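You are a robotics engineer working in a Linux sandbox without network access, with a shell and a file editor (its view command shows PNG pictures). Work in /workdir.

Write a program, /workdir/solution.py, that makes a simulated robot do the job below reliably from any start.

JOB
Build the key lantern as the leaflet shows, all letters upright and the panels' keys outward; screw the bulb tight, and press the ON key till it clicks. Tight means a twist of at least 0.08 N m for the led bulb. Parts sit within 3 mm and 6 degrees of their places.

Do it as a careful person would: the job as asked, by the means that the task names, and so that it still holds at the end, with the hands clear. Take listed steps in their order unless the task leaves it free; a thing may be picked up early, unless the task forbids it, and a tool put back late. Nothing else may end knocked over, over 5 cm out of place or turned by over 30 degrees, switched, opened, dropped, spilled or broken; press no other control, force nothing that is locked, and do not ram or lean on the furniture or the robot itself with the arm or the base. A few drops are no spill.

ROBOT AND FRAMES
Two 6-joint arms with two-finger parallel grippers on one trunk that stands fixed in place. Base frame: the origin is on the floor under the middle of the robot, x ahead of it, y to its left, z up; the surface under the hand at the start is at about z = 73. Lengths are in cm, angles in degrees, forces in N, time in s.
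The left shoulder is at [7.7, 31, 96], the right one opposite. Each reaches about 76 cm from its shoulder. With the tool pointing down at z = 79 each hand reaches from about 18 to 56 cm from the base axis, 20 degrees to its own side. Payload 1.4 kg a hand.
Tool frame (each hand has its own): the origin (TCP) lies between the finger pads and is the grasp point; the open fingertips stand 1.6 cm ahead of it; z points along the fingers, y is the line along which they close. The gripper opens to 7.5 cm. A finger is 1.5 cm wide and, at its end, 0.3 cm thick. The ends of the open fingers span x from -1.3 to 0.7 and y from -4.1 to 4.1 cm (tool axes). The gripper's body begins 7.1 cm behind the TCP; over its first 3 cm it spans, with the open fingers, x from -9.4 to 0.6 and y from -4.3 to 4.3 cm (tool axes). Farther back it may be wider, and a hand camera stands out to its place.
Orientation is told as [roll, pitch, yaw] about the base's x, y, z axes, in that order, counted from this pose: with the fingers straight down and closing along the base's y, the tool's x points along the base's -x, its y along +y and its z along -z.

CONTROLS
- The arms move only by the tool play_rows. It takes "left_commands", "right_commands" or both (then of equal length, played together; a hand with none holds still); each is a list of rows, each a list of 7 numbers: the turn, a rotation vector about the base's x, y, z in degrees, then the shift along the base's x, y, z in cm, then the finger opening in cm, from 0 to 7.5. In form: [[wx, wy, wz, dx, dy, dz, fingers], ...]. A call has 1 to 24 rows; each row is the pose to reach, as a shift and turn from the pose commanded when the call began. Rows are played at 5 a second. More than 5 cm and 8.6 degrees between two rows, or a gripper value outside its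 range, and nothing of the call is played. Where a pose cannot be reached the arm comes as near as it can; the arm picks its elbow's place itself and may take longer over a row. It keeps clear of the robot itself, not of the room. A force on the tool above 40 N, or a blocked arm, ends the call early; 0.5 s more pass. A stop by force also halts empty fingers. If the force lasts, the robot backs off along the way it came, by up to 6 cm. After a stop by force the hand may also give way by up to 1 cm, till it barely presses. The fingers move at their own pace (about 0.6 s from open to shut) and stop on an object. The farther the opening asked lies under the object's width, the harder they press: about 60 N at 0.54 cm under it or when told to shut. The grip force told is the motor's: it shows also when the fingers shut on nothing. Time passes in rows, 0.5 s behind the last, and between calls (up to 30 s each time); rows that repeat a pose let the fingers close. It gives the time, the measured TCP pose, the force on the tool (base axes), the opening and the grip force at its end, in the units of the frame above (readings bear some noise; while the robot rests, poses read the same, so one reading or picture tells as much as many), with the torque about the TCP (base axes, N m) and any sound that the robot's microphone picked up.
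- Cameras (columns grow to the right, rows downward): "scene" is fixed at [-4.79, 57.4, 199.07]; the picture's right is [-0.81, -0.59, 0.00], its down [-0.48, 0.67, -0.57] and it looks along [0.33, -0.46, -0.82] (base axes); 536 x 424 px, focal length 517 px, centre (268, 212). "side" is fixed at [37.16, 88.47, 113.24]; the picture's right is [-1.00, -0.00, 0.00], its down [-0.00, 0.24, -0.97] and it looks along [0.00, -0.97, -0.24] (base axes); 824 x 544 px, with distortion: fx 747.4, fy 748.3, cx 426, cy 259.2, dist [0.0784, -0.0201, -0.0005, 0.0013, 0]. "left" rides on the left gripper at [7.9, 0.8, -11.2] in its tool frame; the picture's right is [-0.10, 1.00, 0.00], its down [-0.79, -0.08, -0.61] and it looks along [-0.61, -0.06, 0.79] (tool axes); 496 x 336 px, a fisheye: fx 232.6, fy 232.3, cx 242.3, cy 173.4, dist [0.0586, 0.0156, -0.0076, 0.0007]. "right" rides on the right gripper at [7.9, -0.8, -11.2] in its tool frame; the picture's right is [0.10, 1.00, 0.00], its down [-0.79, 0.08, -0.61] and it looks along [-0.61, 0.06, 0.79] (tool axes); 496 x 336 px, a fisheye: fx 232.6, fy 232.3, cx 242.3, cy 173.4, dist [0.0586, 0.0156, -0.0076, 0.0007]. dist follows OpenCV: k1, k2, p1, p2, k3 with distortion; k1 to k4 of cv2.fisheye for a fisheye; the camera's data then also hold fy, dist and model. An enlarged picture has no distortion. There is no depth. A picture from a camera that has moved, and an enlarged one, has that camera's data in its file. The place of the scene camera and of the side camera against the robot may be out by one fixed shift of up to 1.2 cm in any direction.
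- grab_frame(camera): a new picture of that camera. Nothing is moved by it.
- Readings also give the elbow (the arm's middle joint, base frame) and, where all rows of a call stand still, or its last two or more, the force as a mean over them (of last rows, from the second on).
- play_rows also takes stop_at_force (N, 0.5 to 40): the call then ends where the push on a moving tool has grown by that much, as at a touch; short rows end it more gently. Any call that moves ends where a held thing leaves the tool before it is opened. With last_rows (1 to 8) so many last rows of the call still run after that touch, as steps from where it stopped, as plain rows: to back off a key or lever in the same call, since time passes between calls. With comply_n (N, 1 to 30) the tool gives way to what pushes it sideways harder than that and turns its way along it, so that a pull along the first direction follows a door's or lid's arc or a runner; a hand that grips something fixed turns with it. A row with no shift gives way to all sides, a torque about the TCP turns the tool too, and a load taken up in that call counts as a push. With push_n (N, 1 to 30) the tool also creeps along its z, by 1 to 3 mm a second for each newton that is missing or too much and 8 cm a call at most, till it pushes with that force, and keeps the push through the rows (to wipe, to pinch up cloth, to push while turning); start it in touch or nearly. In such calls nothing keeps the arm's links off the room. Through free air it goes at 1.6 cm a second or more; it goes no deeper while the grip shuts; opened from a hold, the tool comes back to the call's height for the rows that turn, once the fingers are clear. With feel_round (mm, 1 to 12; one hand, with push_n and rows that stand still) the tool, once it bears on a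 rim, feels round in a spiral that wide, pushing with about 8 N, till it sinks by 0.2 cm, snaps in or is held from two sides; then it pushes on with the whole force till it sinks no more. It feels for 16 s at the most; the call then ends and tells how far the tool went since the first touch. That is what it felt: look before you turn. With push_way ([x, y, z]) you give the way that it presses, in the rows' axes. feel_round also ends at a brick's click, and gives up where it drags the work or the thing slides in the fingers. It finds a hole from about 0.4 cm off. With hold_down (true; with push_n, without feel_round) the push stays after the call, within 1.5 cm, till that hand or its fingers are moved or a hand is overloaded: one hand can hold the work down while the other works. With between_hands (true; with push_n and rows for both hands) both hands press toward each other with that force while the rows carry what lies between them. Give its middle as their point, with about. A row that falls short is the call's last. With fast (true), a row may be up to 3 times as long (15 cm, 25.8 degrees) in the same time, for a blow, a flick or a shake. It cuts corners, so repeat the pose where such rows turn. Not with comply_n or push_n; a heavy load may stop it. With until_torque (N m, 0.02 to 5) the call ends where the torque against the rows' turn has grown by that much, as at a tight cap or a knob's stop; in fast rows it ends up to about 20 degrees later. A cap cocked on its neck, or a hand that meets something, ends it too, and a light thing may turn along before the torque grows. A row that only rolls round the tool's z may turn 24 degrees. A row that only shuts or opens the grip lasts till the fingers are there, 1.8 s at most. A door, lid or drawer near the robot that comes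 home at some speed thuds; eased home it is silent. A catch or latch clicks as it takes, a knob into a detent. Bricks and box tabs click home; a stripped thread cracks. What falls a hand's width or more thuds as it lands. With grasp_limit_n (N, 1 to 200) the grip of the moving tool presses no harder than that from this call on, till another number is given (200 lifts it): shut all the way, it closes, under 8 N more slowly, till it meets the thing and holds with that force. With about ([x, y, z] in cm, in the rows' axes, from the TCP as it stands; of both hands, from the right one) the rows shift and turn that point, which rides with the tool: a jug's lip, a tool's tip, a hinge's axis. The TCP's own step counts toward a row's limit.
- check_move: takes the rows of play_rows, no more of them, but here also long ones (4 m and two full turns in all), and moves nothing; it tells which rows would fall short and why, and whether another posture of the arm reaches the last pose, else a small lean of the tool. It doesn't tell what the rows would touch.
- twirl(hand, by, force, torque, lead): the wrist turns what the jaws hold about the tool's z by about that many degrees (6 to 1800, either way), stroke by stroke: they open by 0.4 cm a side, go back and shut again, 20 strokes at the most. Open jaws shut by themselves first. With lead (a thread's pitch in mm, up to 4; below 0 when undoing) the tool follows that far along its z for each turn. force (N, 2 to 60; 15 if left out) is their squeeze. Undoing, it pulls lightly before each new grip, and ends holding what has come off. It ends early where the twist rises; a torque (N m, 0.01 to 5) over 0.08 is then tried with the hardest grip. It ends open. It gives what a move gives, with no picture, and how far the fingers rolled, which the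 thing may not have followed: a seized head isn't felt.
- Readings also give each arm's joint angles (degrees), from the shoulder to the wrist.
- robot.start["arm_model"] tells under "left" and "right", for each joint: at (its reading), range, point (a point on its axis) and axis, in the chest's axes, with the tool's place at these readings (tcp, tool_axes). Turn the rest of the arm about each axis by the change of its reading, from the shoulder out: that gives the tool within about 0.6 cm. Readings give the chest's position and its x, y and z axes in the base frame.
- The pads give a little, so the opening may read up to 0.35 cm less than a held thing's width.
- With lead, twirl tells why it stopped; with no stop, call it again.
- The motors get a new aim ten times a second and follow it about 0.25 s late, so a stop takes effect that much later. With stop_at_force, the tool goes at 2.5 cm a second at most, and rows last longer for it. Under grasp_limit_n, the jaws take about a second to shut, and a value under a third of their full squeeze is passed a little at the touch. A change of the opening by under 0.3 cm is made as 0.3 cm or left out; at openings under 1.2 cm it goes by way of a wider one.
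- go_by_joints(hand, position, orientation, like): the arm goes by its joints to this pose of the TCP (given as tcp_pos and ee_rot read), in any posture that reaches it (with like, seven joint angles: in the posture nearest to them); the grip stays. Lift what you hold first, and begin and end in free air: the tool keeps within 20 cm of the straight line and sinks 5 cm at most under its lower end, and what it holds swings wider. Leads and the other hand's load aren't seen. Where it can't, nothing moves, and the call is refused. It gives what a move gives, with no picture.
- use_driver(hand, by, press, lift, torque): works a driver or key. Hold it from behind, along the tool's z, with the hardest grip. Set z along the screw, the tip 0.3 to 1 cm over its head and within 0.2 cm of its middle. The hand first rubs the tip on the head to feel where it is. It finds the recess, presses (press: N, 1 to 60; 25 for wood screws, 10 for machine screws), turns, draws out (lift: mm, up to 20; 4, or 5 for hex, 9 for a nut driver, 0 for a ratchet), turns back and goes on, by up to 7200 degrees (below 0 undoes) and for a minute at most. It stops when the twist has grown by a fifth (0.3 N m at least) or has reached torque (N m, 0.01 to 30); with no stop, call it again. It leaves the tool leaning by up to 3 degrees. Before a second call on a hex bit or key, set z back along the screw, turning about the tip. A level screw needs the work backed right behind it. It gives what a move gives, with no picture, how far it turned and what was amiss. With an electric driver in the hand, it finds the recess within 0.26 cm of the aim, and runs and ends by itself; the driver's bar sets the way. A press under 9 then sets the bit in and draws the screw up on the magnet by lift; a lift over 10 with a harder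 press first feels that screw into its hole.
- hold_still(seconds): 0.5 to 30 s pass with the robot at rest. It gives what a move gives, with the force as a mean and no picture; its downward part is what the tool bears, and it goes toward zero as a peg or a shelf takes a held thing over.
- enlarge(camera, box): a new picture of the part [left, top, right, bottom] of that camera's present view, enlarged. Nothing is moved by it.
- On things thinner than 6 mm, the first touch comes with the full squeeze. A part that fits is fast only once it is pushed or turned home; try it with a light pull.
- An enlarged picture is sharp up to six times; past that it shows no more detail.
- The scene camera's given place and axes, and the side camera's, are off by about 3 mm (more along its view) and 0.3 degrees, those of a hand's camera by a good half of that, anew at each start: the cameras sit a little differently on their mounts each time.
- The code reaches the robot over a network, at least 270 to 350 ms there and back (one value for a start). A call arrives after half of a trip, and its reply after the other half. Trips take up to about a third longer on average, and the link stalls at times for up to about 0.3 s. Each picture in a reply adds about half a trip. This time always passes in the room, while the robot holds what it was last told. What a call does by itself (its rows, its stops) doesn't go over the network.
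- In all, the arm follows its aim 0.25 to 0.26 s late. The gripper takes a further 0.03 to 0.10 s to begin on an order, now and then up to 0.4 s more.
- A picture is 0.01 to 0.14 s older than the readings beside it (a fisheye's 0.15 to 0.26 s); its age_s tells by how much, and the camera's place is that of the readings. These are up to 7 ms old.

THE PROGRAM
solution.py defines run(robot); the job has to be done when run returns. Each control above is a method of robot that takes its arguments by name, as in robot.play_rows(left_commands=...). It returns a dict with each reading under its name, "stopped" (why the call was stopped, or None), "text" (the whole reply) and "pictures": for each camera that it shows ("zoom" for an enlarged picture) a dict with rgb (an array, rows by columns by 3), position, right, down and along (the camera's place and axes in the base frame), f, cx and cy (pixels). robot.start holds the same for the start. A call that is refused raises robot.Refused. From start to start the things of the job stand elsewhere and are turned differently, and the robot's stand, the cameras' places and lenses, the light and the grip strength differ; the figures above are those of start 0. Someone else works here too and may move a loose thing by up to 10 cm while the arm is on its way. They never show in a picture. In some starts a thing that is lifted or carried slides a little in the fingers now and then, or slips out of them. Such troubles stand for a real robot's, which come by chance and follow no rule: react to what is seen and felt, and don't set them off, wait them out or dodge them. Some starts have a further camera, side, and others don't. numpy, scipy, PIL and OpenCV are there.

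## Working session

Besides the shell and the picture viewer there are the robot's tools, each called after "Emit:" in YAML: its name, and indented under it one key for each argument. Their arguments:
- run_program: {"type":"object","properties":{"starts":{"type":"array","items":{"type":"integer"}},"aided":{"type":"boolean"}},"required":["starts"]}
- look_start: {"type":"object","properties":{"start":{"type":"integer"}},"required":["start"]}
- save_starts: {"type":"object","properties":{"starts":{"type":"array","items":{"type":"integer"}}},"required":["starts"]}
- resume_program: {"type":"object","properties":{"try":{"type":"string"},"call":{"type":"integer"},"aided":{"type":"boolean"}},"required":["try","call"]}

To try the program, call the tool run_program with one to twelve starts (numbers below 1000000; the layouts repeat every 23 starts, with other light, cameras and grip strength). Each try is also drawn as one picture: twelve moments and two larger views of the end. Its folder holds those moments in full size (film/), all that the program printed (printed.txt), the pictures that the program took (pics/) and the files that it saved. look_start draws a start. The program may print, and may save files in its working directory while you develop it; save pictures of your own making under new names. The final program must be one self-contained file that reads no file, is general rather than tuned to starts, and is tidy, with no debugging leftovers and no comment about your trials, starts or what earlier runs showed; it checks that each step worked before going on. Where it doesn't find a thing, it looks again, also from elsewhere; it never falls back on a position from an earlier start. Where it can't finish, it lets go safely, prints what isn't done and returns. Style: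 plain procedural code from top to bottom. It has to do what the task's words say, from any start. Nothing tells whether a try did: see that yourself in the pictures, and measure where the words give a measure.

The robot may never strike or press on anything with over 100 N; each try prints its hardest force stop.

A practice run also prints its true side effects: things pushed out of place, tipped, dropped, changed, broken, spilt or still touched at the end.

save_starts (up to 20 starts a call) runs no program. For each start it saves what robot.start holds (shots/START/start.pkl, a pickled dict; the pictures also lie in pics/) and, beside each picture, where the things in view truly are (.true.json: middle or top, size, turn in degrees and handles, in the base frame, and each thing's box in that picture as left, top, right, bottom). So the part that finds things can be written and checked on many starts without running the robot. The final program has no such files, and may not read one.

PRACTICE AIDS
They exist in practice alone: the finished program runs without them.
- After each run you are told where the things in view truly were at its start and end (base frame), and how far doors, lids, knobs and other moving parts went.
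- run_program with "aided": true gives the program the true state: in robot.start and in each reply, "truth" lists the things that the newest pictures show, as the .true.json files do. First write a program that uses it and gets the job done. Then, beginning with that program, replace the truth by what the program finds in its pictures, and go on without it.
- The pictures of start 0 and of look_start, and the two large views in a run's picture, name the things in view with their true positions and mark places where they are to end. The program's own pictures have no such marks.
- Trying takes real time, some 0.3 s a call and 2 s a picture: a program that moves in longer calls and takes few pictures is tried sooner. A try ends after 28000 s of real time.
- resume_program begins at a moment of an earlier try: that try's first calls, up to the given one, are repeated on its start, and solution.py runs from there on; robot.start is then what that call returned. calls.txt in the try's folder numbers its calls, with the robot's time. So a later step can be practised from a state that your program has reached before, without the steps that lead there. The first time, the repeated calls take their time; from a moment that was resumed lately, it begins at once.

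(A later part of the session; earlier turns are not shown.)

```bash
cd /workdir; cat src/90_skills*
```

```text
# ---------------------------------------------------------------- taking and putting

# For each part: the height over its seat at which it first meets something, the height under which it is
# surely guided, and the force that pushes it home.
FITS = {"keycap": (0.5, 0.25, 2), "bulb": (0.5, 0.25, 2), "tube": (0.8, 0.4, 5), "post": (2.0, 1.55, 6),
        "panel": (12.35, 10.8, 3), "frame": (1.15, 0.6, 6), "roof": (0.7, 0.35, 3)}
THREAD, PITCH = 0.9, 0.3  # how far the bulb screws down, and how far in one turn


def glance(hand, name):
    """Measures a thing that stands still, and those round it, from where the hand is. Returns the quality."""
    view = photograph(hand, middle_of(name), size_of(name) + 3)
    review(view, name)
    return refit(view, name, 0.4, 0.05)


def gripping(hand, name):
    width = GRIPS[kind(name)].width
    return max(width - 0.5, 0.2) < world.arms[hand].width < width + 0.3


def check_hold(hand, name):
    """Measures how a thing sits in the fingers, where it may slide. Tells whether it and the plinth were made out."""
    if not gripping(hand, name):
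        raise Trouble(f"the {name} is not in the fingers")
    view = photograph(hand, (middle_of(name) + where(name)[:3, 3]) / 2, size_of(name) + 5)
    quality = refit(view, name, (0.2, 0.8, 0.3), (0.08, 0.01, 0.08), where(hand))
    return "plinth" in review(view) and quality > 0.45


def second_look(hand, name):
    """Measures with the other hand's camera how a thing that hangs over the plinth sits in the fingers."""
    other, target, side = OTHER[hand], middle_of(name) - (0, 0, 0.4 * size_of(name)), where(hand)[:3, 1]
    home = unit((MIRROR[other][:3, :3] @ SHOULDER - target) * (1, 1, 0))
    points = carry(where(name), skin(SHAPES[name]["bounds"]))
    check_hold(hand, name)
    try:
        go_and_view(other, target, 19 + size_of(name), unit(np.sign(side @ home) * side + home) + (0, 0, 0.8), points, [name])
    except Trouble:
        report("no second look", name)
        return
    view = photograph(other, target, 7 + size_of(name))
    found, saved = "plinth" in review(view), snapshot()
    swings = where(hand) @ shift(z=0.5) @ turn(y=range(-45, 46, 15)) @ shift(z=-0.5) @ world.poses[name]
    angle, length = (7, 0.3) if name == "bulb" else ((1.5, 6, 2.5), (0.45, 0.1, 0.45))
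    result = recognise(view, name, swings, angle, length, hand)
    report("second", name, view, [*result, *(world.poses[name] @ inverse(saved[0][name]))[:3, 3], *turn_of(world.poses[name] @ inverse(saved[0][name]))])
    if result[0] < 0.55 or not found:
        restore(saved)
    park(other)
    if not found:
        raise Trouble("the plinth is not as it was")


def tool_for(name, pose):
    """The tool's pose that has a held thing at a pose."""
    return pose @ inverse(world.poses[name])


def go_to(hand, tool, opening=None):
    joints, margin = reach(hand, tool)
    if margin < 0:
        raise Trouble(f"the {hand} arm cannot reach")
    park(OTHER[hand])
    travel(hand, joints, opening)


def close_on(name, plan, force):
    """Closes the fingers on a thing, which turns into line with them."""
    hand = plan.hand
    fingers(hand, 0, force)
    off = inverse(where(name) @ plan.held) @ where(hand)
    report("closed", name, None, [world.arms[hand].width, *off[:3, 3], *turn_of(off)])
    if not gripping(hand, name):
        fingers(hand, plan.opening)
        straight(hand, shift(z=RISES[kind(name)][0]) @ where(hand))
        raise Trouble(f"the fingers missed the {name}")
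    world.notes["origin"] = world.parents[name], world.poses[name]
    held = plan.held @ shift(off[0, 3], 0, off[2, 3]) @ turn(y=turn_of(off)[1])
    assume(name, hand, inverse(held), (0.7, 2, 1.5), (0.15, 0.05, 0.15), where(hand))


def grip(name, plan, force):
    """Comes down over a thing as planned and grips it."""
    hand, lift = plan.hand, RISES[kind(name)][0]
    go_to(hand, shift(z=lift) @ where(name) @ plan.tool, plan.opening)
    for height in (0.6 * lift, 0):
        before = where(name)
        if glance(hand, name) < 0.5 or name != "bulb" and norm(turn_of(inverse(before) @ where(name))[:2 + (name != "tube")]) > 8:
            raise Trouble(f"the {name} is not as it was")
        settle(hand, shift(z=height) @ where(name) @ plan.tool)
    close_on(name, plan, force)


def take(name, plan):
    """Grips a thing as planned and lifts it, out of its seat if it is in one."""
    lift, rise = RISES[kind(name)]
    if world.parents[name] == "plinth":
        lift = max(lift, rise - misfit(name, SEATS[kind(name)][0])[2, 3])
    grip(name, plan, GRIPS[kind(name)].force)
    straight(plan.hand, shift(z=lift) @ where(plan.hand))
    check_hold(plan.hand, name)


def let_go(hand, name, parent, pose, angle, length):
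    """Opens the fingers and lifts the hand off a thing, which settles into about a pose on a parent."""
    grips = GRIPS[kind(name)]
    fingers(hand, grips.width + 2 * grips.gaps[-1])
    assume(name, parent, pose, angle, length)
    straight(hand, shift(z=RISES[kind(name)][0]) @ where(hand))


def lower(hand, name, pose):
    """Brings a held thing down until it stands at a pose."""
    go_to(hand, tool_for(name, shift(z=RISES[kind(name)][0]) @ pose))
    check_hold(hand, name)
    settle(hand, tool_for(name, shift(z=0.7) @ pose))
    straight(hand, tool_for(name, shift(z=-0.15) @ pose), 0.3)


def put_down(hand, name, pose, settled, parent=None):
    """Sets a held thing down and looks how it has come to rest."""
    lower(hand, name, where(parent) @ pose)
    let_go(hand, name, parent, settled, (0.1, 0.1, 2) if name == "plinth" else 4, (0.3, 0.3, 0.05))
    examine(name)


def regrip(hand, name, held):
    """Stands a panel on the table, lets the loosened fingers turn to another grip while they steady it, and lifts it."""
    poses, turning = stopovers(name, hand, held[None])[0], between(inverse(world.poses[name]), held, np.linspace(0, 1, 4))
    costs = settings(name, hand, poses, turning, RISES["panel"][0], obstacles(None, [name])).sum(1)
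    if not np.isfinite(costs).any():
        raise Trouble(f"no place to change the grip on the {name}")
    pose = poses[costs.argmin()]
    report("regrip", name, None, [*pose[:3, 3], yaw_of(pose), costs.min(), *tilt_of(turning[[0, -1]] @ DOWN)])
    lower(hand, name, pose)
    fingers(hand, 1.3)
    assume(name, None, shift(*where(name)[:2, 3], pose[2, 3]) @ turn(z=yaw_of(where(name))), 1, 0.2)
    straight(hand, where(name) @ held)
    close_on(name, SimpleNamespace(hand=hand, held=held, opening=2), GRIPS["panel"].force)
    straight(hand, shift(z=RISES["panel"][0]) @ where(hand))
    check_hold(hand, name)


def misfit(name, seat):
    """A thing's pose against a seat, in the plinth's axes about the seat."""
    centre = shift(*seat[:3, 3])
    return inverse(where("plinth") @ centre) @ where(name) @ inverse(seat) @ centre


def offsets(name, seat):
    """How far the lowest points of a thing lie from their places in a seat, in the plinth's axes."""
    points = skin(SHAPES[name]["bounds"])
    points = points[carry(seat, points)[:, 2] < carry(seat, points)[:, 2].min() + 0.1]
    return carry(inverse(where("plinth")) @ where(name), points) - carry(seat, points)


def note(tag, name, seat):
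    m = offsets(name, seat)
    report(tag, name, None, [*m.mean(0)[:2], m[:, 2].max(), *turn_of(misfit(name, seat))])


def bear(hand, name, seat, heights, down, aside=(0, 0)):
    """Leads a held thing through heights over its seat, while it pushes down and aside. Returns the height it has."""
    poses = where("plinth") @ shift(z=heights) @ seat
    path, margin = reach(hand, tool_for(name, poses))
    if margin.min() < 0:
        raise Trouble(f"the {hand} arm cannot reach")
    forces = np.c_[np.broadcast_to(aside, (len(path), 2)), -np.broadcast_to(down, len(path))] @ where("plinth")[:3, :3].T
    pushes = [give(hand, path[-1], force, poses[-1][:3, 3]) for force in forces]
    play(hand, aims_for(hand, path) + bearing(hand, path[-1]) + pushes)
    if not gripping(hand, name):
        raise Trouble(f"the {name} is not in the fingers")
    return offsets(name, seat)[:, 2].max()


def enter(hand, name, seat, stray):
    """Brings a held thing from above into the mouth of its seat, aiming a little astray. Tells whether it got in."""
    first, guided, _ = FITS[kind(name)]
    aim = shift(*random.normal(size=2) * stray) @ seat
    for height in (0.8, 0.5):
        if not check_hold(hand, name) and not stray:
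            return False
        settle(hand, tool_for(name, where("plinth") @ shift(z=first + height) @ aim), 0.12)
    note("hover", name, seat)
    heights = np.r_[np.linspace(first + 0.35, guided - 0.2, 5 + int(4 * (first - guided))), np.full(3, guided - 0.2)]
    height = bear(hand, name, aim, heights, np.r_[np.zeros(len(heights) - 4), 0.3, 0.7, 1, 1])
    note("landed", name, seat)
    for tries in range(3):
        renew_slack(hand, np.full(6, 6))
        check_hold(hand, name)
        off = offsets(name, seat)
        note("seen", name, seat)
        if height < guided - 0.2 or off[:, 2].max() < guided:
            return norm(off[:, :2], axis=1).max() < 0.8
        if tries == 2 or height > guided + 1.1:
            return False
        nudges = np.outer((0.4, 0.7, 1, 1.3, 1.6, 1.8, 1, 0, 0), -unit(off.mean(0)[:2]))
        height = bear(hand, name, seat, np.full(len(nudges), guided - 0.2), 1.0, nudges)
        note("nudged", name, seat)


def sink(hand, name, seat):
    """Pushes a held thing down its seat, rocking it where it sticks. Tells whether it got home."""
    force, height, sticking = FITS[kind(name)][2], offsets(name, seat)[:, 2].max(), 0
    while sticking < 3:
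        goal, turns = max(height - 2.8, 0), np.linspace(0, 4 * np.pi, 17)
        if sticking:
            height = bear(hand, name, seat, np.full(17, goal), force, 1.2 * np.sin(turns / 4)[:, None] * np.c_[np.cos(turns), np.sin(turns)])
        else:
            heights = np.r_[np.linspace(height, goal, 2 + int(1.5 * height - 1.5 * goal)), np.full(4 * (goal == 0), goal)]
            height = bear(hand, name, seat, heights, np.where(heights > 0, 0.7, force))
        note("sunk", name, seat)
        if goal == 0 and height < 0.3:
            bear(hand, name, seat, np.zeros(2), (force / 2, 0))
            return True
        sticking = sticking + 1 if height > goal + 1 or goal == 0 else 0
    return False


def insert(hand, name, seat):
    """Lowers a held thing into a seat, pushes it home and lets go."""
    top = shift(z=RISES[kind(name)][1]) @ seat
    go_to(hand, tool_for(name, where("plinth") @ top))
    for attempt in range(6):
        if attempt % 2 or attempt == 0 and name in ("bulb", *PANELS):
            second_look(hand, name)
        try:
            if enter(hand, name, seat, 0.03 * attempt) and sink(hand, name, seat):
                return let_go(hand, name, "plinth", seat, 0.7, 0.08)
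        finally:
            if name in children(hand) and gripping(hand, name):
                straight(hand, shift(z=RISES[kind(name)][1] - offsets(name, seat)[:, 2].min()) @ where(hand))
    raise Trouble(f"the {name} does not go into its place")


def deliver(hand, name, seats, direct):
    """Takes a held thing into the easiest of some seats, or to a stopover on the way there."""
    held, goals, scene = inverse(world.poses[name])[None], where("plinth") @ seats, obstacles(None, [name])
    costs = finishings(name, hand, goals, held, scene)[:, 0] + (0 if direct else np.inf)
    report("onward", name, None, costs.min().round())
    if costs.min() > 60 and name not in PANELS:
        poses, settled, (totals,) = detours(name, goals, scene, [(hand, held, 0)])
        if totals.min(initial=np.inf) < costs.min():
            report("stopover", name, None, [*poses[totals.argmin(), :3, 3], totals.min()])
            return put_down(hand, name, poses[totals.argmin()], settled[totals.argmin()])
    if not np.isfinite(costs.min()):
        raise Trouble(f"the {hand} hand finds no place for the {name}")
    if name in PANELS:
        changes = regrips(name, hand, goals, scene)[int(held[0, 1, 1] > 0), costs.argmin()]
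        if np.isclose(changes.min(), costs.min()):
            regrip(hand, name, GRIPS["panel"].poses[changes.argmin()])
    insert(hand, name, seats[costs.argmin()])


def move(name, seats, direct=True):
    """Moves a thing once: into a seat, or to a stopover on the way there. Returns the hand that did it."""
    if world.parents[name] not in HANDS:
        take(name, plan_pick(name, where("plinth") @ seats, direct))
    hand = world.parents[name]
    deliver(hand, name, seats, direct)
    return hand


def put_back(hand, name):
    """Sets a held thing down where it was taken."""
    parent, pose = world.notes["origin"]
    put_down(hand, name, pose, pose, parent)


# ---------------------------------------------------------------- the snap and the screw

def press_key():
    """Grips the ON key from above where the arm is stiffest, and presses it harder and harder until it clicks."""
    tools, scene, options = where("keycap") @ PRESSES, obstacles(None, ["keycap"]), []
    for hand in HANDS:
        for held, joints, cost in zip(PRESSES, reach(hand, tools)[0], efforts(hand, tools, 2.5, 3.15, scene)):
            sag = give(hand, joints, np.array([0, 0, 1]), middle_of("keycap"))
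            options.append(SimpleNamespace(cost=cost + 5 * sag ** 2 @ STIFFNESS, hand=hand, tool=held, held=held, opening=3.15))
    plan = min(options, key=lambda option: option.cost)
    report("press", None, None, (plan.hand, round(plan.cost), round(tilt_of(plan.tool @ DOWN))))
    grip("keycap", plan, 200)
    world.notes["heard"] = ""
    turns, seat = np.linspace(0, 4 * np.pi, 13), inverse(where("plinth")) @ where("keycap")
    for force in (12, 18, 23, 27, 0, 15, 22, 28):
        bear(plan.hand, "keycap", seat, np.zeros(13), np.r_[np.linspace(max(force - 6, 0), force, 4), np.full(9, force)],
             1.5 * np.sin(turns / 4)[:, None] * np.c_[np.cos(turns), np.sin(turns)])
        clicked = "snap" in world.notes["heard"] or "click" in world.notes["heard"]
        report("pressed", None, None, (force, clicked, world.notes["reply"][plan.hand + "_force"], world.notes["reply"]["stopped"]))
        if clicked:
            break
    bear(plan.hand, "keycap", seat, np.zeros(4), (force / 2, force / 4, 0, 0))
    let_go(plan.hand, "keycap", "plinth", seat @ shift(z=-0.05), 0.7, 0.1)
    glance(plan.hand, "keycap")
    note("pressed", "keycap", SEATS["keycap"][0])
    if not clicked:
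        raise Trouble("the ON key has not clicked")


def turning_tools(height, angles):
    """Upright grips on the bulb, turned clockwise by some angles and down its thread."""
    return where("plinth") @ SEATS["bulb"][0] @ shift(z=height - PITCH * (angles - angles[0]) / 360) @ turn(z=-angles) @ DOWN @ shift(z=-0.3)


def longest_stroke():
    """The hand that can turn the bulb farthest in one go, and the angles of that stroke."""
    angles, scene, strokes = np.arange(0, 720, 8), obstacles(None, ["bulb"]), []
    for hand in HANDS:
        tools = np.concatenate([turning_tools(-THREAD, angles[[index]]) for index in range(len(angles))])
        easy = efforts(hand, tools, 4, 5.2, scene) < 25
        strokes += [(hand, angles[first:first + np.argmin(np.r_[easy[first:first + 24], False])]) for first in range(45)]
    hand, angles = max(strokes, key=lambda stroke: len(stroke[1]))
    if len(angles) < 6:
        raise Trouble("no hand can turn the bulb")
    return hand, angles


def twist(hand, height, angles):
    """Turns the gripped bulb. Returns the torque at the end, or infinity where a torque stopped the turn."""
    path = reach(hand, turning_tools(height, angles))[0]
    aims = aims_for(hand, np.r_[path[1:], path[-1:], path[-1:]]) + give(hand, path[-1], np.array([0, 0, -2]), where(hand)[:3, 3])
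    return np.inf if play(hand, aims, until_torque=0.25) else world.notes["reply"][f"{hand}_torque"][2]


def screw_bulb():
    """Screws the bulb down stroke by stroke, until it is low and resists a further turn."""
    hand, angles = longest_stroke()
    go_to(hand, turning_tools(3.5, angles)[0], 5.2)
    heights = []
    for _ in range(2500 // (angles[-1] - angles[0])):
        loosen("plinth", (0, 0, 1), (0.1, 0.1, 0))
        loosen("bulb", 0.2, (0.03, 0.03, 0.15))
        if glance(hand, "bulb") < 0.5:
            raise Trouble("the bulb is not in its socket")
        heights.append(misfit("bulb", SEATS["bulb"][0])[2, 3])
        if len(heights) * (angles[-1] - angles[0]) > 900 and heights[-1] > -0.15:
            break
        settle(hand, turning_tools(heights[-1], angles)[0])
        fingers(hand, 0, 16)
        torque = twist(hand, heights[-1], angles[:-1])
        got = np.interp(yaw_of(turning_tools(0, angles)[0] @ inverse(where(hand))) % 360, (0, 300, 360), (0, 300, 0)) + angles[0]
        further = twist(hand, heights[-1] - PITCH * (got - angles[0]) / 360, got + np.array([0, 4, 8, 10])) if torque > 0.12 else 0
        report("stroke", "bulb", None, [heights[-1], got - angles[0], torque, further])
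        fingers(hand, 5.2)
        back = angles[angles <= got][::-1]
        drive(hand, reach(hand, shift(z=0.3) @ np.concatenate([turning_tools(heights[-1], back[[index]]) for index in range(len(back))]))[0])
        if further > 0.17 and heights[-1] - PITCH * (got - angles[0]) / 360 < 0.15 - THREAD:
            straight(hand, shift(z=4) @ where(hand))
            return
    straight(hand, shift(z=4) @ where(hand))
    raise Trouble("the bulb is not tight")
```

```bash
cd /workdir; cat src/95_job*; cat dev/main.py; cat dev/sub.py dev/build.py
```

```text
# ---------------------------------------------------------------- the job

FASTENINGS = {"keycap": press_key, "bulb": screw_bulb}


def seat_of(name, seats):
    """The seat that a thing sits in, if any."""
    for seat in seats if known(name) and world.parents[name] == "plinth" else ():
        off, angles = offsets(name, seat), turn_of(misfit(name, seat))
        if name in ("bulb", "tube"):
            off = misfit(name, seat)[None, :3, 3] * (1, 1, name == "tube" or misfit(name, seat)[2, 3] > 0)
            angles = tilt_of(misfit(name, seat))
        if norm(off.mean(0)[:2]) < 0.45 and np.abs(off[:, 2]).max() < 0.33 and norm(angles) < 5 + 10 * (name == "bulb"):
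            return seat
    return None


def clear_off(name):
    """Sets aside the loose things that lean on a thing."""
    scene = scene_of([(where(name), bounds) for bounds in SHAPES[name]["bounds"]])
    for other in LOOSE:
        if other != name and known(other) and world.parents[other] is None and 3 < tilt_of(where(other)) % 90 < 87:
            points = carry(where(other), skin(SHAPES[other]["bounds"]))
            points = points[points[:, 2] > ground(points, name) + 0.5]
            if other != "bulb" and clearance(points, 0.0, scene) < 0.3:
                report("leans", other, None, name)
                move(other, SEATS[other], direct=False)


def recover(name):
    """After a mishap: looks for what a hand has lost, puts a loose thing back, and looks anew at the step's things."""
    for hand in HANDS:
        for held in children(hand):
            if not gripping(hand, held):
                assume(held, *world.notes["origin"], 2, 0.2)
                examine(held)
            elif held in LOOSE:
                put_back(hand, held)
    for thing in {"plinth", name}:
        if world.parents.get(thing) not in HANDS:
            examine(thing)


def persist(step, name, *arguments):
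    """Tries a step until it has worked, and recovers from each mishap."""
    patience, mishap = 8, False
    while True:
        try:
            if mishap:
                patience -= 3
                recover(name)
                patience += 2
            return step(name, *arguments)
        except Trouble:
            report("TROUBLE", name, None, str(sys.exc_info()[1]))
            if patience < 3:
                raise
            mishap = True


def place_plinth(name):
    """Moves the plinth to where the arms reach all its seats, unless it stands so already."""
    for _ in range(3):
        if world.parents[name] not in HANDS:
            world.notes["site"] = building_site()
            if np.allclose(world.notes["site"], where(name)):
                return
            clear_off(name)
            take(name, plan_pick(name, world.notes["site"][None]))
        site = world.notes["site"]
        put_down(world.parents[name], name, site, site)
        if norm(where(name)[:2, 3] - site[:2, 3]) < 1.5 and abs(yaw_of(inverse(site) @ where(name))) < 8:
            return


def install(name, seats):
    """Brings a part into one of some seats by as many moves as it takes, and fastens it."""
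    for _ in range(6):
        seat = seat_of(name, seats)
        if seat is not None:
            assume(name, "plinth", seat if name not in FASTENINGS else world.poses[name], 0.4, 0.05)
            FASTENINGS.get(name, lambda: None)()
            world.placed[name] = seat
            report("DONE", name)
            return
        if world.parents[name] not in HANDS:
            clear_off(name)
        hand = move(name, seats)
        if world.parents[name] == "plinth" and (glance(hand, name) < 0.5 or seat_of(name, seats) is None):
            examine(name)
        note("left", name, min(seats, key=lambda seat: np.abs(offsets(name, seat)).max()))
    raise Trouble(f"the {name} does not stay in its place")


def build():
    fill_racks()
    find([*STANDING, *LOOSE])
    for name in ("plinth", *LOOSE):
        examine(name)
    read_posts()
    read_panels()
    report("SURVEYED")
    persist(place_plinth, "plinth")
    report("DONE", "plinth")
    assemble()


def assemble():
    for names in (["keycap"], ["bulb"], ["tube"], POSTS, PANELS, ["frame"], ["roof"]):
        seats = SEATS[kind(names[0])]
        if len(names) > 1:
            allowed = seats_allowed(names)
            for row, name in enumerate(names):
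                allowed[row] &= [name not in world.placed or np.allclose(seat, world.placed[name]) for seat in seats]
            order = least_pairing(direct_costs(names, where("plinth")[None])[0], allowed)[0]
        for row, name in enumerate(names):
            if name not in world.placed:
                persist(install, name, seats[[order[row]]] if len(names) > 1 else seats)


def run(robot):
    wake_up(robot)
    try:
        build()
    except Trouble as trouble:
        missing = [name for name in (*LOOSE, *POSTS, *PANELS) if name not in world.placed]
        print(f"Stopped: {trouble}. Not done: {', '.join(missing)}.")
    for hand in HANDS:
        try:
            for name in children(hand):
                if gripping(hand, name):
                    put_back(hand, name)
            park(hand)
        except Trouble as trouble:
            print(f"The {hand} hand is not clear: {trouble}.")
import sys,os; sys.path.insert(0,'/workdir/dev')
import lib
from lib import *
import traceback
def run(robot):
    resumed=begin(robot); t=time.process_time()
    try:
        if not resumed: build()
        else:
            if os.path.exists('/workdir/site'): persist(place_plinth,'plinth')
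            assemble()
    except Trouble as e: print(e)
    except Exception: print(traceback.format_exc()[-400:])
    try:
        for h in HANDS: park(h)
    except Exception: print('no park')
    print('cpu',round(time.process_time()-t),'placed',len(world.placed))
def sub(f,a,b,n=1):
    import glob
    f=glob.glob('/workdir/src/'+f+'*')[0] if f[0].isdigit() else f
    s=open(f).read(); assert a in s,(f,a); open(f,'w').write(s.replace(a,b) if n==0 else s.replace(a,b,n))
def put(f,name,text):
    """replaces a top-level function (text '' deletes it)"""
    import glob,re
    f=glob.glob('/workdir/src/'+f+'*')[0]; s=open(f).read(); i=s.index('def '+name+'('); m=re.search(r'\n\n\n(?=\S)',s[i:]); j=i+m.end() if m else len(s)
    open(f,'w').write((s[:i]+(text.strip('\n')+'\n\n\n' if text else '')+s[j:]).rstrip('\n')+'\n')
"""src/*.py -> solution.py without the development log"""
import ast,glob,re,sys,collections
text='\n\n'.join(open(f).read().strip('\n')+'\n' for f in sorted(glob.glob('/workdir/src/*.py')))
drop=set()
for n in ast.walk(ast.parse(text)):
    if isinstance(n,ast.Expr) and isinstance(n.value,ast.Call) and getattr(n.value.func,'id','') in('report','note'): drop|=set(range(n.lineno,n.end_lineno+1))
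    if isinstance(n,ast.FunctionDef) and n.name=='note': drop|=set(range(n.lineno,n.end_lineno+3))
text=''.join(l for i,l in enumerate(text.splitlines(True),1) if i not in drop)
tree=ast.parse(text); open(sys.argv[1] if len(sys.argv)>1 else '/workdir/solution.py','w').write(text)
loads=collections.Counter(n.id for n in ast.walk(tree) if isinstance(n,ast.Name) and isinstance(n.ctx,ast.Load))
for n in tree.body:
    names=[n.name] if isinstance(n,(ast.FunctionDef,ast.ClassDef)) else [m.id for m in ast.walk(n) if isinstance(m,ast.Name) and isinstance(m.ctx,ast.Store)] if isinstance(n,ast.Assign) else []
    for m in names:
        if not loads[m] and m!='run': print('unused',m)
    if isinstance(n,ast.FunctionDef):
        L={m.id for m in ast.walk(n) if isinstance(m,ast.Name) and isinstance(m.ctx,ast.Load)}
        S={m.id for m in ast.walk(n) if isinstance(m,ast.Name) and isinstance(m.ctx,ast.Store)}|{a.arg for a in n.args.args}|{h.name for h in ast.walk(n) if isinstance(h,ast.ExceptHandler) and h.name}
        if S-L-{'_'}: print('unused in',n.name,S-L-{'_'})
import builtins
known={n.id for n in ast.walk(tree) if isinstance(n,ast.Name) and isinstance(n.ctx,ast.Store)}|{n.name for n in ast.walk(tree) if isinstance(n,(ast.FunctionDef,ast.ClassDef,ast.ExceptHandler))}|{n.arg for n in ast.walk(tree) if isinstance(n,ast.arg)}|{(a.asname or a.name) for n in ast.walk(tree) if isinstance(n,(ast.Import,ast.ImportFrom)) for a in n.names}|set(dir(builtins))
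print('undefined',set(loads)-known,'lines',text.count('\n'),'long',sum(len(l)>130 for l in text.splitlines()))
```

```bash
cd /workdir; cat dev/lib.py; cat dev/sum.py dev/r8.py dev/r9.py dev/p6.py dev/w.py dev/ins.py dev/l.sh dev/t.py
```

```text
"""Loads the program's parts into this module, with drawing helpers for development."""
import glob as _glob, os, sys, time, pickle, json
from PIL import Image
for _f in sorted(_glob.glob(os.environ.get('SRC','/workdir/src')+'/*.py')): exec(compile(open(_f).read(),_f,'exec'),globals())
np.set_printoptions(precision=2,suppress=True,linewidth=220)
def overlay(view,names=None,k=1.5):
    im=cv2.resize(view['rgb'],None,fx=k,fy=k,interpolation=cv2.INTER_CUBIC)
    for n in names or things():
        P,D,_=edge_samples(view,n)
        if not len(P): continue
        at,no,_=imaged(view,in_camera(view,n),P,D); off,sure=nearest_edges(view,at,no,3)
        for u,nn,o,s in zip(at,no,off,sure):
            t=nn[::-1]*(1,-1)*1.5
            cv2.line(im,tuple(int(v) for v in ((u-t)*k-.5)*16),tuple(int(v) for v in ((u+t)*k-.5)*16),(0,255,0) if s>.4 and abs(o)<1.5 else (0,80,255),1,cv2.LINE_AA,4)
    return im
def sheet(ims,cols=3,path='/workdir/m.png',labels=None):
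    h=max(m.shape[0] for m in ims); w=max(m.shape[1] for m in ims); W=np.zeros((h*((len(ims)+cols-1)//cols),w*min(cols,len(ims)),3),np.uint8)
    for i,m in enumerate(ims):
        W[i//cols*h:i//cols*h+m.shape[0],i%cols*w:i%cols*w+m.shape[1]]=m
        if labels: cv2.putText(W,str(labels[i]),(i%cols*w+3,i//cols*h+14),0,.5,(0,255,255),1,cv2.LINE_AA)
    Image.fromarray(W).save(path)
def remake(v):
    return {**v,'image':cv2.GaussianBlur(8*np.sqrt(v['rgb'].astype(np.float32)+4),(0,0),1.0),'maps':{}}
def slim(v): return {k:x for k,x in v.items() if k not in('image','maps','colours')}
def state():
    import copy
    arms={h:{k:(v if k!='lens' else {**v,'rgb':np.broadcast_to(np.uint8(0),v['rgb'].shape[:2]+(0,))}) for k,v in vars(a).items()} for h,a in world.arms.items()}
    return copy.deepcopy((snapshot(),arms,world.placed,{k:v for k,v in world.notes.items() if k!='reply'}))
def set_state(s):
    import copy
    s=copy.deepcopy(s)
    if np.shape(s[0][2]['left'])==(3,6):
        k=np.r_[0:18,21:39,42:SIZE]; C=np.zeros((SIZE,SIZE)); C[np.ix_(k,k)]=s[0][3]; s=((s[0][0],s[0][1],{h:np.r_[e.ravel(),0,0,0] for h,e in s[0][2].items()},C),*s[1:])
    restore(s[0]); world.arms={h:SimpleNamespace(**a) for h,a in s[1].items()}; world.placed=s[2]; world.notes=s[3]
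TRUE={'plinth':'plinth','post board':'post board','panel board':'panel board','keycap':'keycap','bulb':'bulb','tube':'tube','frame':'frame','roof':'roof'}
def layout_truth(s):
    th=[]
    for s2 in (s%23,s%23+23):
        for f in _glob.glob(f'/workdir/shots/{s2}/pics/*.true.json'):
            for t in json.load(open(f))['things']:
                if not any(u['name']==t['name'] and norm(np.subtract(u['centre'],t['centre']))<2 for u in th): th.append(t)
    return th
MID={'plinth':(0,-1.6,-.5),'post board':(0,0,.6),'panel board':(0,0,1.0),'keycap':(0,0,.68),'frame':(0,0,.6),'roof':(0,0,.85),'tube':(0,0,0),'bulb':(0,0,-1.1),'post':(0,0,5.15),'panel':(0,-.5,5.5)}
def mid(n): return carry(where(n),[MID.get(n) or MID[n.split()[0]]])[0]
def true_pose(n,t): return shift(*t['centre'])@turn(z=t['yaw'])@shift(*-np.array(MID.get(n) or MID[n.split()[0]]))
LOG=[]
def report(tag,name=None,view=None,info=None):
    """development log: every call of report() is stripped from the final program"""
    r=world.notes.get('reply',{}); LOG.append((f'{tag} {name}',slim(view) if view else None,state(),info,r.get('t'),r.get('truth')))
    with open('log.txt','a') as f: print('%3d c%s t=%.0f'%(len(LOG)-1,world.notes.get('calls'),r.get('t',0)),tag,name or '',np.array(info) if isinstance(info,list) and info and isinstance(info[0],float) else info if info is not None else '',file=f)
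    with open('log.stream','ab') as f: pickle.dump(LOG[-1],f)
    LOG[-1]=None
def read_log(run):
    out=[]
    with open(f'/workdir/runs/{run}/log.stream','rb') as f:
        while True:
            try: out.append(pickle.load(f))
            except Exception: return out
class Counted:
    """the robot, counting calls as calls.txt does"""
    def __init__(s,r,n=0): s.__dict__.update(r=r,n=n,start=r.start,Refused=r.Refused)
    def __getattr__(s,k):
        def f(**a):
            s.n+=1; world.notes['calls']=s.n; r=getattr(s.r,k)(**a)
            with open('texts.txt','a') as o: print(s.n,k,{x:y for x,y in a.items() if 'commands' not in x},[len(y) for x,y in a.items() if 'commands' in x],' | '.join(l for l in r.get('text','').split('\n') if not any(w in l for w in('joint angles','elbow','chest','truth')))[:900],file=o)
            return r
        return f
def begin(robot):
    """wakes up, or takes the state of an earlier run (resume.txt: 'run logindex') when resumed"""
    if robot.start['t']<0.5: wake_up(Counted(robot)); return False
    for line in open('/workdir/resume.txt'):
        run,i=line.split()
        if run.split('start')[1]==os.getcwd().split('start')[1].split('_')[0]: break
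    e=read_log(run)[int(i)]; set_state(e[2]); world.notes.setdefault("heard",""); world.notes["red"]=PANELS[1:3]; world.robot=Counted(robot,world.notes['calls']); world.notes['reply']=robot.start
    return True
"""sum.py RUNPREFIX: one block for each start"""
import sys,glob,re
for d in sorted(glob.glob(f'/workdir/runs/{sys.argv[1]}_start*'),key=lambda d:int(d.split('start')[1])):
    L=open(d+'/log.txt').read().splitlines(); s=int(d.split('start')[1])
    c=lambda w:sum(f' {w} ' in l for l in L)
    print(s,f'L{s%23}',*L[-1].split()[:3],'done',c('DONE'),'plans',c('plan'),'hover',c('hover'),'nudged',c('nudged'),'2nd',c('second'),'regrip',c('regrip'),'|',open(d+'/printed.txt').read().strip().splitlines()[-1][:80] if open(d+'/printed.txt').read().strip() else '')
    T=[l for l in L if 'TROUBLE' in l]
    for l in T[:int(sys.argv[2]) if len(sys.argv)>2 else 4]: print('     ',l.replace('TROUBLE ','')[:110])
from lib import *
import lib
lib.report=lambda *a:None
def why(n):
    G=GRIPS[kind(n)]
    print(n,'at',where(n)[:3,3],'axis',where(n)[:3,2])
    for h in HANDS:
        T=where(n)@products(G.poses,G.leans); q,m=reach(h,T); q2,m2=reach(h,shift(z=RISES[kind(n)][0])@T); lik=(np.abs(T[:,2,1])<.56)&(T[:,2,2]<-.05); ok=(np.minimum(m,m2)>2)&lik
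        if not ok.any(): print(h,'unreachable',np.minimum(m,m2)[lik].max().round(),m[lik].max().round()); continue
        names=['room']+[x for x in things() if x!=n]; R=[]
        for o in names:
            sc=scene_of(ROOM if o=='room' else [(where(o),b) for b in SHAPES[o]['bounds']])
            c,rad=arm_balls(h,q[ok],G.width+2*G.gaps[-1]); R.append(clearance(c,rad*1.12,sc))
        R=np.array(R)
        for b in np.argsort(-R.min(0))[:3]: print(h,'n=%d best %.2f by %s tilt %.0f margin %.0f'%(ok.sum(),R.min(0)[b],names[R[:,b].argmin()],tilt_of(T[ok][b]@DOWN),np.minimum(m,m2)[ok][b]))
        print(h,'takings',np.sort(takings(n,h,obstacles(None,[n]))[0])[:6])
if __name__=='__main__':
  for a in sys.argv[1:]:
    r,i,n=a.split(':'); L=read_log(r); set_state(L[int(i)][2]); why(n)
    print('truth',[t for e in L[:int(i)+1] if e[5] for t in e[5] if n in t['name']][-1:])
from lib import *
import lib
lib.report=lambda *a:print('   ',a[0],a[1],a[3]) if len(a)>3 else 0
for a in sys.argv[1:]:
    r,i,n=a.split(':'); L=read_log(r); set_state(L[int(i)][2]); t=time.process_time()
    if n in('keycap',): lay_down(n); print(where(n)[:3,3])
    for k in range(3):
        try: plan_pick(n,where('plinth')@SEATS[kind(n)])
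        except Trouble as e: print(a,e)
    print(a,round(time.process_time()-t))
from p1 import *
import lib
out=[]
lib.report=lambda *a:out.append((a[0],a[1],a[3] if len(a)>3 else None))
for s in map(int,sys.argv[1:]):
    offline(s); world.notes['red']=PANELS[1:3]; out.clear(); t=time.process_time()
    site=building_site(); line='%2d site %s %.0fs |'%(s,np.array(out[-1][2]).round(),time.process_time()-t)
    try: plan_pick('plinth',site[None]); line+=' pl %s'%out[-1][2][1]
    except Trouble: line+=' pl NO'
    world.poses['plinth']=site
    for names in (['keycap'],['bulb'],['tube'],POSTS,PANELS,['frame'],['roof']):
        seats=SEATS[kind(names[0])]; line+=' | '+names[0][:2]
        if len(names)>1: order=least_pairing(direct_costs(names,where('plinth')[None])[0],seats_allowed(names))[0]
        for row,n in enumerate(names):
            st=seats[[order[row]]] if len(names)>1 else seats
            try: plan_pick(n,site@st); line+=' %s%d'%(out[-1][2][0][0],out[-1][2][1])
            except Trouble: line+=' NO'
            assume(n,'plinth',st[0],.1,.1)
    print(line,'%.0fs'%(time.process_time()-t),flush=True)
from lib import *
# usage: w.py RUNPREFIX COLS SCALE start:idx ...
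ims=[];lab=[];C={}
for a in sys.argv[4:]:
    s,ii=a.split(':'); r=f'{sys.argv[1]}_start{s}'; L=C.setdefault(r,None) or read_log(r); C[r]=L
    for i in ii.split(','):
        n,v,st=L[int(i)][:3]; set_state(st); k=float(sys.argv[3])
        ims.append(overlay(remake(v),k=k) if not os.environ.get('RAW') else cv2.resize(v['rgb'],None,fx=k,fy=k,interpolation=cv2.INTER_AREA)); lab.append(f'{s}:{i} {n}')
sheet(ims,int(sys.argv[2]),labels=lab)
"""ins.py RUNPREFIX KIND: hover -> landed for each attempt"""
import sys,glob,re
for d in sorted(glob.glob(f'/workdir/runs/{sys.argv[1]}_start*'),key=lambda d:int(d.split('start')[1])):
    out='';last=None
    for l in open(d+'/log.txt'):
        m=re.match(r' *(\d+) c\d+ t=\d+ (plan|hover|landed|seen|nudged|sunk|left) ('+sys.argv[2]+r'[ 1-4]*?) (.*)',l)
        if not m: continue
        if m[2]=='plan': out+=f"\n{d.split('start')[1]}:{m[1]} {m[4].replace(', False','').replace(chr(39),'')}"; continue
        v=[float(x) for x in m[4].split('[')[1].strip('] ').split()]
        out+={'hover':' H(%.2f %.2f %.1f)'%tuple(v[:3]),'landed':' L(%.2f %.2f %.1f)'%tuple(v[:3]),'seen':'','nudged':' n%.1f'%v[2],'pecked':' p%.1f'%v[2],'sunk':' s%.1f'%v[2] if v[2]<2 else '','left':' => %.2f %.2f %.2f'%tuple(v[:3])}[m[2]]
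    print(out.strip().replace(' 0.',' .').replace('(0.','(.').replace('-0.','-.')[:int(sys.argv[3]) if len(sys.argv)>3 else 900]) if out else 0
#!/bin/bash
# l.sh RUN [from] [to]: the log without routine lines
awk -v a=${2:-0} -v b=${3:-99999} '$1>=a && $1<=b' /workdir/runs/$1/log.txt | grep -v -E ' wide |refit .*\[ *(0\.[6-9][0-9]*|1\.) +1\. |hover|closed|sunk|onward' | sed 's/  */ /g' | cut -c1-130
import sys,re
# t.py RUN from to hand : compact call texts
run,a,b=sys.argv[1],int(sys.argv[2]),int(sys.argv[3]); h=sys.argv[4] if len(sys.argv)>4 else None
for l in open(f'/workdir/runs/{run}/texts.txt'):
    n=int(l.split()[0])
    if a<=n<=b:
        parts=l.strip().split(' | ')
        if 'enlarge' in parts[0] or 'grab_frame' in parts[0]: print(n,'pic'); continue
        o={'left':'right_','right':'left_'}.get(h,'zzz')
        print(' '.join(p.replace(f'{h}_','') for p in parts if not p.startswith(o)).replace('play_rows ','').replace(', ',' ').replace('gripper_width','w').replace('grip_force','gf').replace('tcp_pos','p').replace('ee_rot','r')[:260])
```

```bash
cd /workdir; python3 dev/build.py
```

```text
undefined set() lines 2067 long 11
```

Emit:
run_program:
  starts: [141,144]

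```text
start 141: the program ran to its end; ended at 262 s after 134 calls; force stops 0; side effects: none; picture: runs/034_start141/film.png
truly, at the start (base frame, cm): lantern plinth middle [48.5, -8.3, 75.7], turned 17.0 degrees; frosted tube middle [46.5, 11.3, 77.9], turned -24.0 degrees; corner post middle [56.1, -35.9, 81.1], turned 84.0 degrees; corner post middle [55.5, -41.5, 81.1], turned -6.0 degrees; corner post middle [54.9, -47.0, 81.1], turned 84.0 degrees; corner post middle [54.3, -52.6, 81.1], turned 174.0 degrees; cream key panel middle [37.6, 21.9, 79.4], turned -91.0 degrees; red key panel middle [43.0, 21.9, 79.4], turned -91.0 degrees; cream key panel middle [53.8, 21.7, 79.4], turned -91.0 degrees; red key panel middle [48.4, 21.8, 79.4], turned -91.0 degrees; top frame middle [42.0, -32.3, 74.5], turned 45.0 degrees; lantern roof middle [35.1, -53.0, 75.5], turned 9.0 degrees; led bulb middle [56.1, 36.9, 74.4], turned -99.0 degrees; red keycap middle [57.5, -32.5, 74.6], turned -23.0 degrees; post board middle [46.5, -43.3, 74.5], turned -96.0 degrees; panel board middle [46.3, 16.8, 74.9], turned -91.0 degrees
truly, at the end (base frame, cm): lantern plinth middle [39.4, -4.8, 75.7], turned 85.0 degrees; frosted tube middle [46.5, 11.3, 77.9], turned -24.0 degrees; corner post middle [56.1, -35.9, 81.1], turned 84.0 degrees; corner post middle [55.5, -41.5, 81.1], turned -6.0 degrees; corner post middle [54.9, -47.0, 81.1], turned 84.0 degrees; corner post middle [54.3, -52.6, 81.1], turned 174.0 degrees; cream key panel middle [37.6, 21.9, 79.4], turned -91.0 degrees; red key panel middle [43.0, 21.9, 79.4], turned -91.0 degrees; cream key panel middle [53.8, 21.7, 79.4], turned -91.0 degrees; red key panel middle [48.4,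 21.8, 79.4], turned -91.0 degrees; top frame middle [42.0, -32.3, 74.5], turned 45.0 degrees; lantern roof middle [35.1, -53.0, 75.5], turned 9.0 degrees; led bulb middle [56.1, 36.9, 74.4], turned -99.0 degrees; red keycap middle [57.5, -32.5, 74.6], turned -23.0 degrees; post board middle [46.5, -43.3, 74.5], turned -96.0 degrees
Stopped: the keycap is not as it was. Not done: keycap, bulb, tube, frame, roof, post 1, post 2, post 3, post 4, panel 1, panel 2, panel 3, panel 4.

start 144: the program ran to its end; ended at 643 s after 348 calls; force stops 0; side effects: lantern bulb is still touched; picture: runs/034_start144/film.png
truly, at the start (base frame, cm): lantern plinth middle [49.2, -10.3, 75.7], turned -41.0 degrees; frosted tube middle [59.4, 4.7, 75.4], turned 0.0 degrees; corner post middle [62.4, -34.9, 81.1], turned 79.0 degrees; corner post middle [61.3, -40.3, 81.1], turned -11.0 degrees; corner post middle [60.3, -45.8, 81.1], turned 79.0 degrees; corner post middle [59.2, -51.3, 81.1], turned 169.0 degrees; cream key panel middle [42.7, 27.2, 79.4], turned -89.0 degrees; red key panel middle [48.1, 27.3, 79.4], turned -89.0 degrees; cream key panel middle [58.9, 27.5, 79.4], turned -89.0 degrees; red key panel middle [53.5, 27.4, 79.4], turned -89.0 degrees; top frame middle [49.3, -35.5, 74.5], turned -101.0 degrees; lantern roof middle [43.9, -47.7, 75.5], turned -101.0 degrees; led bulb middle [48.7, 6.6, 74.4], turned -35.0 degrees; red keycap middle [50.0, -50.5, 74.6], turned 168.0 degrees; post board middle [52.3, -41.4, 74.5], turned -101.0 degrees; panel board middle [51.5, 22.4, 74.9], turned -89.0 degrees
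truly, at the end (base frame, cm): lantern plinth middle [43.3, -7.6, 75.7], turned 92.0 degrees; frosted tube middle [59.4, 4.7, 75.4], turned 0.0 degrees; corner post middle [62.4, -34.9, 81.1], turned 79.0 degrees; corner post middle [61.3, -40.3, 81.1], turned -11.0 degrees; corner post middle [60.3, -45.8, 81.1], turned 79.0 degrees; corner post middle [59.2, -51.3, 81.1], turned 169.0 degrees; cream key panel middle [42.7, 27.2, 79.4], turned -89.0 degrees; red key panel middle [48.1, 27.3, 79.4], turned -89.0 degrees; cream key panel middle [58.9, 27.5, 79.4], turned -89.0 degrees; red key panel middle [53.5, 27.4, 79.4], turned -89.0 degrees; top frame middle [49.3, -35.5, 74.5], turned -101.0 degrees; lantern roof middle [43.9, -47.7, 75.5], turned -101.0 degrees; led bulb middle [14.2, -8.8, 7.3], turned -25.0 degrees; red keycap middle [50.2, -7.3, 77.4], turned 93.0 degrees; post board middle [52.3, -41.4, 74.5], turned -101.0 degrees
Stopped: cannot find the bulb. Not done: bulb, tube, frame, roof, post 1, post 2, post 3, post 4, panel 1, panel 2, panel 3, panel 4.
```

View /workdir/runs/034_start141/film.png

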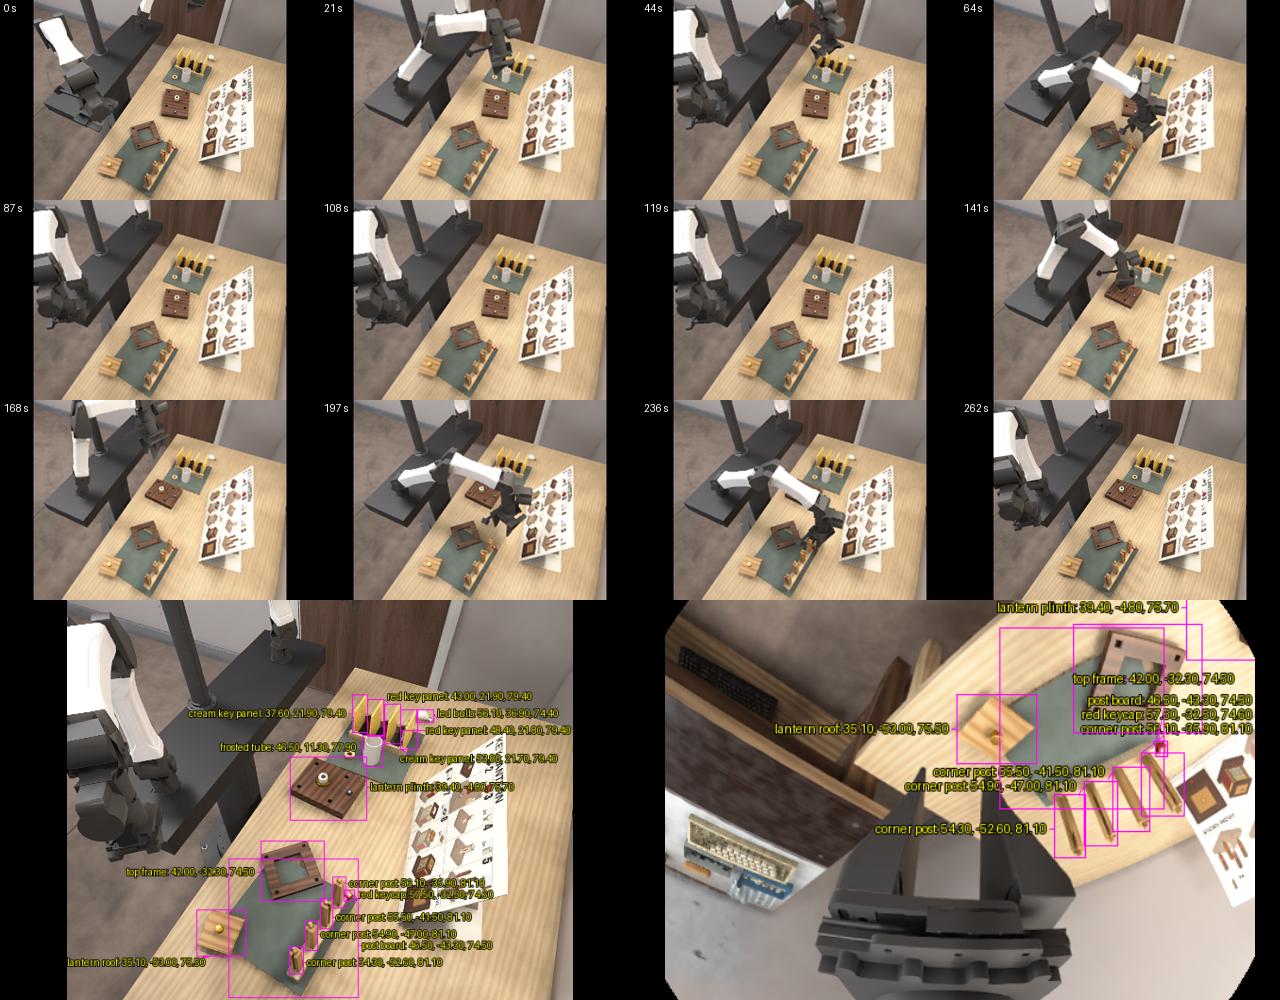

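```bash
cd /workdir; ls runs/034_start141 runs/034_start141/pics | head -30; ls runs/034_start141/pics | wc -l; tail -40 runs/034_start141/calls.txt | cut -c1-150
```

```text
runs/034_start141:
calls.txt
film
film.png
pics
printed.txt
solution.py

runs/034_start141/pics:
000_left.json
000_left.png
000_right.json
000_right.png
000_scene.json
000_scene.png
000_side.json
000_side.png
006_right.json
006_right.png
007_zoom.json
007_zoom.png
008_zoom.json
008_zoom.png
010_right.json
010_right.png
013_right.json
013_right.png
015_right.json
015_right.png
016_zoom.json
124
95 178.8 s enlarge
96 183.7 s play_rows
97 184.1 s enlarge
98 186.8 s play_rows
99 187.2 s enlarge
100 191.0 s play_rows
101 192.9 s play_rows
102 193.2 s enlarge
103 194.9 s play_rows
104 196.3 s play_rows
105 196.6 s enlarge
106 201.9 s play_rows
107 202.3 s enlarge
108 205.8 s play_rows
109 206.3 s enlarge
110 210.1 s play_rows
111 210.4 s enlarge
112 215.7 s play_rows
113 216.0 s enlarge
114 218.5 s play_rows
115 218.8 s enlarge
116 222.8 s play_rows
117 223.3 s enlarge
118 228.8 s play_rows
119 229.2 s enlarge
120 233.3 s play_rows
121 235.5 s play_rows
122 235.9 s enlarge
123 237.4 s play_rows
124 239.2 s play_rows
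125 239.6 s enlarge
126 244.9 s play_rows
127 245.3 s enlarge
128 248.2 s play_rows
129 248.6 s enlarge
130 252.2 s play_rows
131 254.0 s play_rows
132 254.3 s enlarge
133 260.8 s play_rows
134 262.0 s play_rows
```

```bash
cd /workdir; cp dev/main.py solution.py; python3 dev/ins.py 032 bulb 500; python3 dev/ins.py 033 bulb 900; grep -h "second bulb" runs/033*/log.txt
```

```text
115:57 (left, 40, 30) H(.10 -.02 1.1) L(-.05 .06 .3) n0.4 n0.4 n0.4 H(.02 .05 1.0) L(.09 .09 .3) n0.3 n0.4 n0.4 H(-.02 .04 .8) L(.06 .06 .3) n0.3 n0.3 n0.3 H(.04 .02 1.0) L(.14 -.08 .3) n0.4 n0.4 n0.4 H(-.10 .07 1.0) L(.12 .01 .3) n0.4 n0.3 n0.3 H(.12 .06 .9) L(.14 .11 .3) n0.4 n0.3 n0.5
115:146 (right, 25, 30) H(.11 .05 .9) L(-.00 -.01 -.0) s0.0 => .05 .04 .00
116:73 (left, 29, 19) H(.07 -.12 .9) L(.07 -.08 .0) s0.0 => .05 -.03 .05
117:94 (left, 112, 8, True) => 1.89 -20.34 -3.81
117:103 (left, 22, 41) H(.14 .03 1.0) L(.07 .03 .0) s-.1 => .06 -.01 .08
120:93 (right, 29, 40) H(-.01 -.05 1.0) L(.02 -.07 -.1) s-.0 => -.05 -.04 .11
121:63 (left, 37, 13) H(.08 -.00 1.0) L(-.04 -.14 .4) n0.1 s-.0 => -.01 -.15 .02
122:66 (left, 40, 44) H(-.07 .03 .9) L(.03 .02 -.1) s-.2 => .17 .19 -.11
123:68 (left, 235, 6, True) => 10.09 1.96 -3.50
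123:77 (right, 128, 33, True) => 5.79 -14.16 -4.13
123:86 (right, 19, 8) H(.25 .19 1.6) L(.07 -.04 .1) s0.0 => .13 -.03 .01
124:107 (right, 21, 42) H(.09 .04 1.0) L(-.02 -.03 -.1) s-.3 => .03 .01 .09
125:85 (left, 36, 33) H(-.07 -.00 .9) L(.02 -.09 -.1) s-.0 => .01 .05 .05
138:88 (left, 40, 27, 31) H(.05 -.06 1.0) L(-.07 .03 -.1) s-.1 => -.06 .02 .04
139:75 (left, 27, 13, 28) H(-.05 -.07 1.0) L(.05 -.03 .0) s0.0 => -.00 .00 .01
142:83 (left, 28, 16, 18) H(.05 .14 1.1) L(-.20 .04 .4) n1.1 n1.5 H(-.22 .23 1.1) L(-.34 .31 1.4) H(-.02 .05 1.0) L(-.08 .07 1.2) n1.4 n1.2 H(-.17 .12 1.6) L(-.17 .15 1.7) H(.06 .04 .7) L(.09 .11 1.1) n1.2 n1.1 H(.01 .18 1.0) L(.32 -.10 -.8) s-.6 => .07 .02 -2.00
143:78 (right, 30, 15, 28) H(.05 -.05 1.1) L(-.01 .02 -.0) s0.0 => -.04 -.06 .07
 95 c180 t=342 second bulb [ 0.77  5.04  0.23 -0.08  0.05 -0.04  1.54 -7.52  4.3 ]
 82 c154 t=289 second bulb [ 0.8   4.17  0.1   0.1  -0.08 -0.18  0.72 -0.77 -0.15]
 90 c173 t=337 second bulb [ 0.87  4.81  0.07 -0.08 -0.2  -0.01 -2.43  0.07 -4.86]
104 c189 t=366 second bulb [  0.93   5.32   0.43   0.12   0.06  -0.07  -0.11 -12.1   -1.3 ]
124 c218 t=412 second bulb [ 0.88  4.69  0.2   0.05  0.09 -0.08 -1.2  -6.06  1.16]
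144 c248 t=459 second bulb [ 0.79  4.53  0.4  -0.35  0.13  0.1  -8.19 53.66 -7.51]
 85 c160 t=303 second bulb [ 0.75  4.24  0.44  0.15 -0.04 -0.04  0.16  0.19 -0.38]
```

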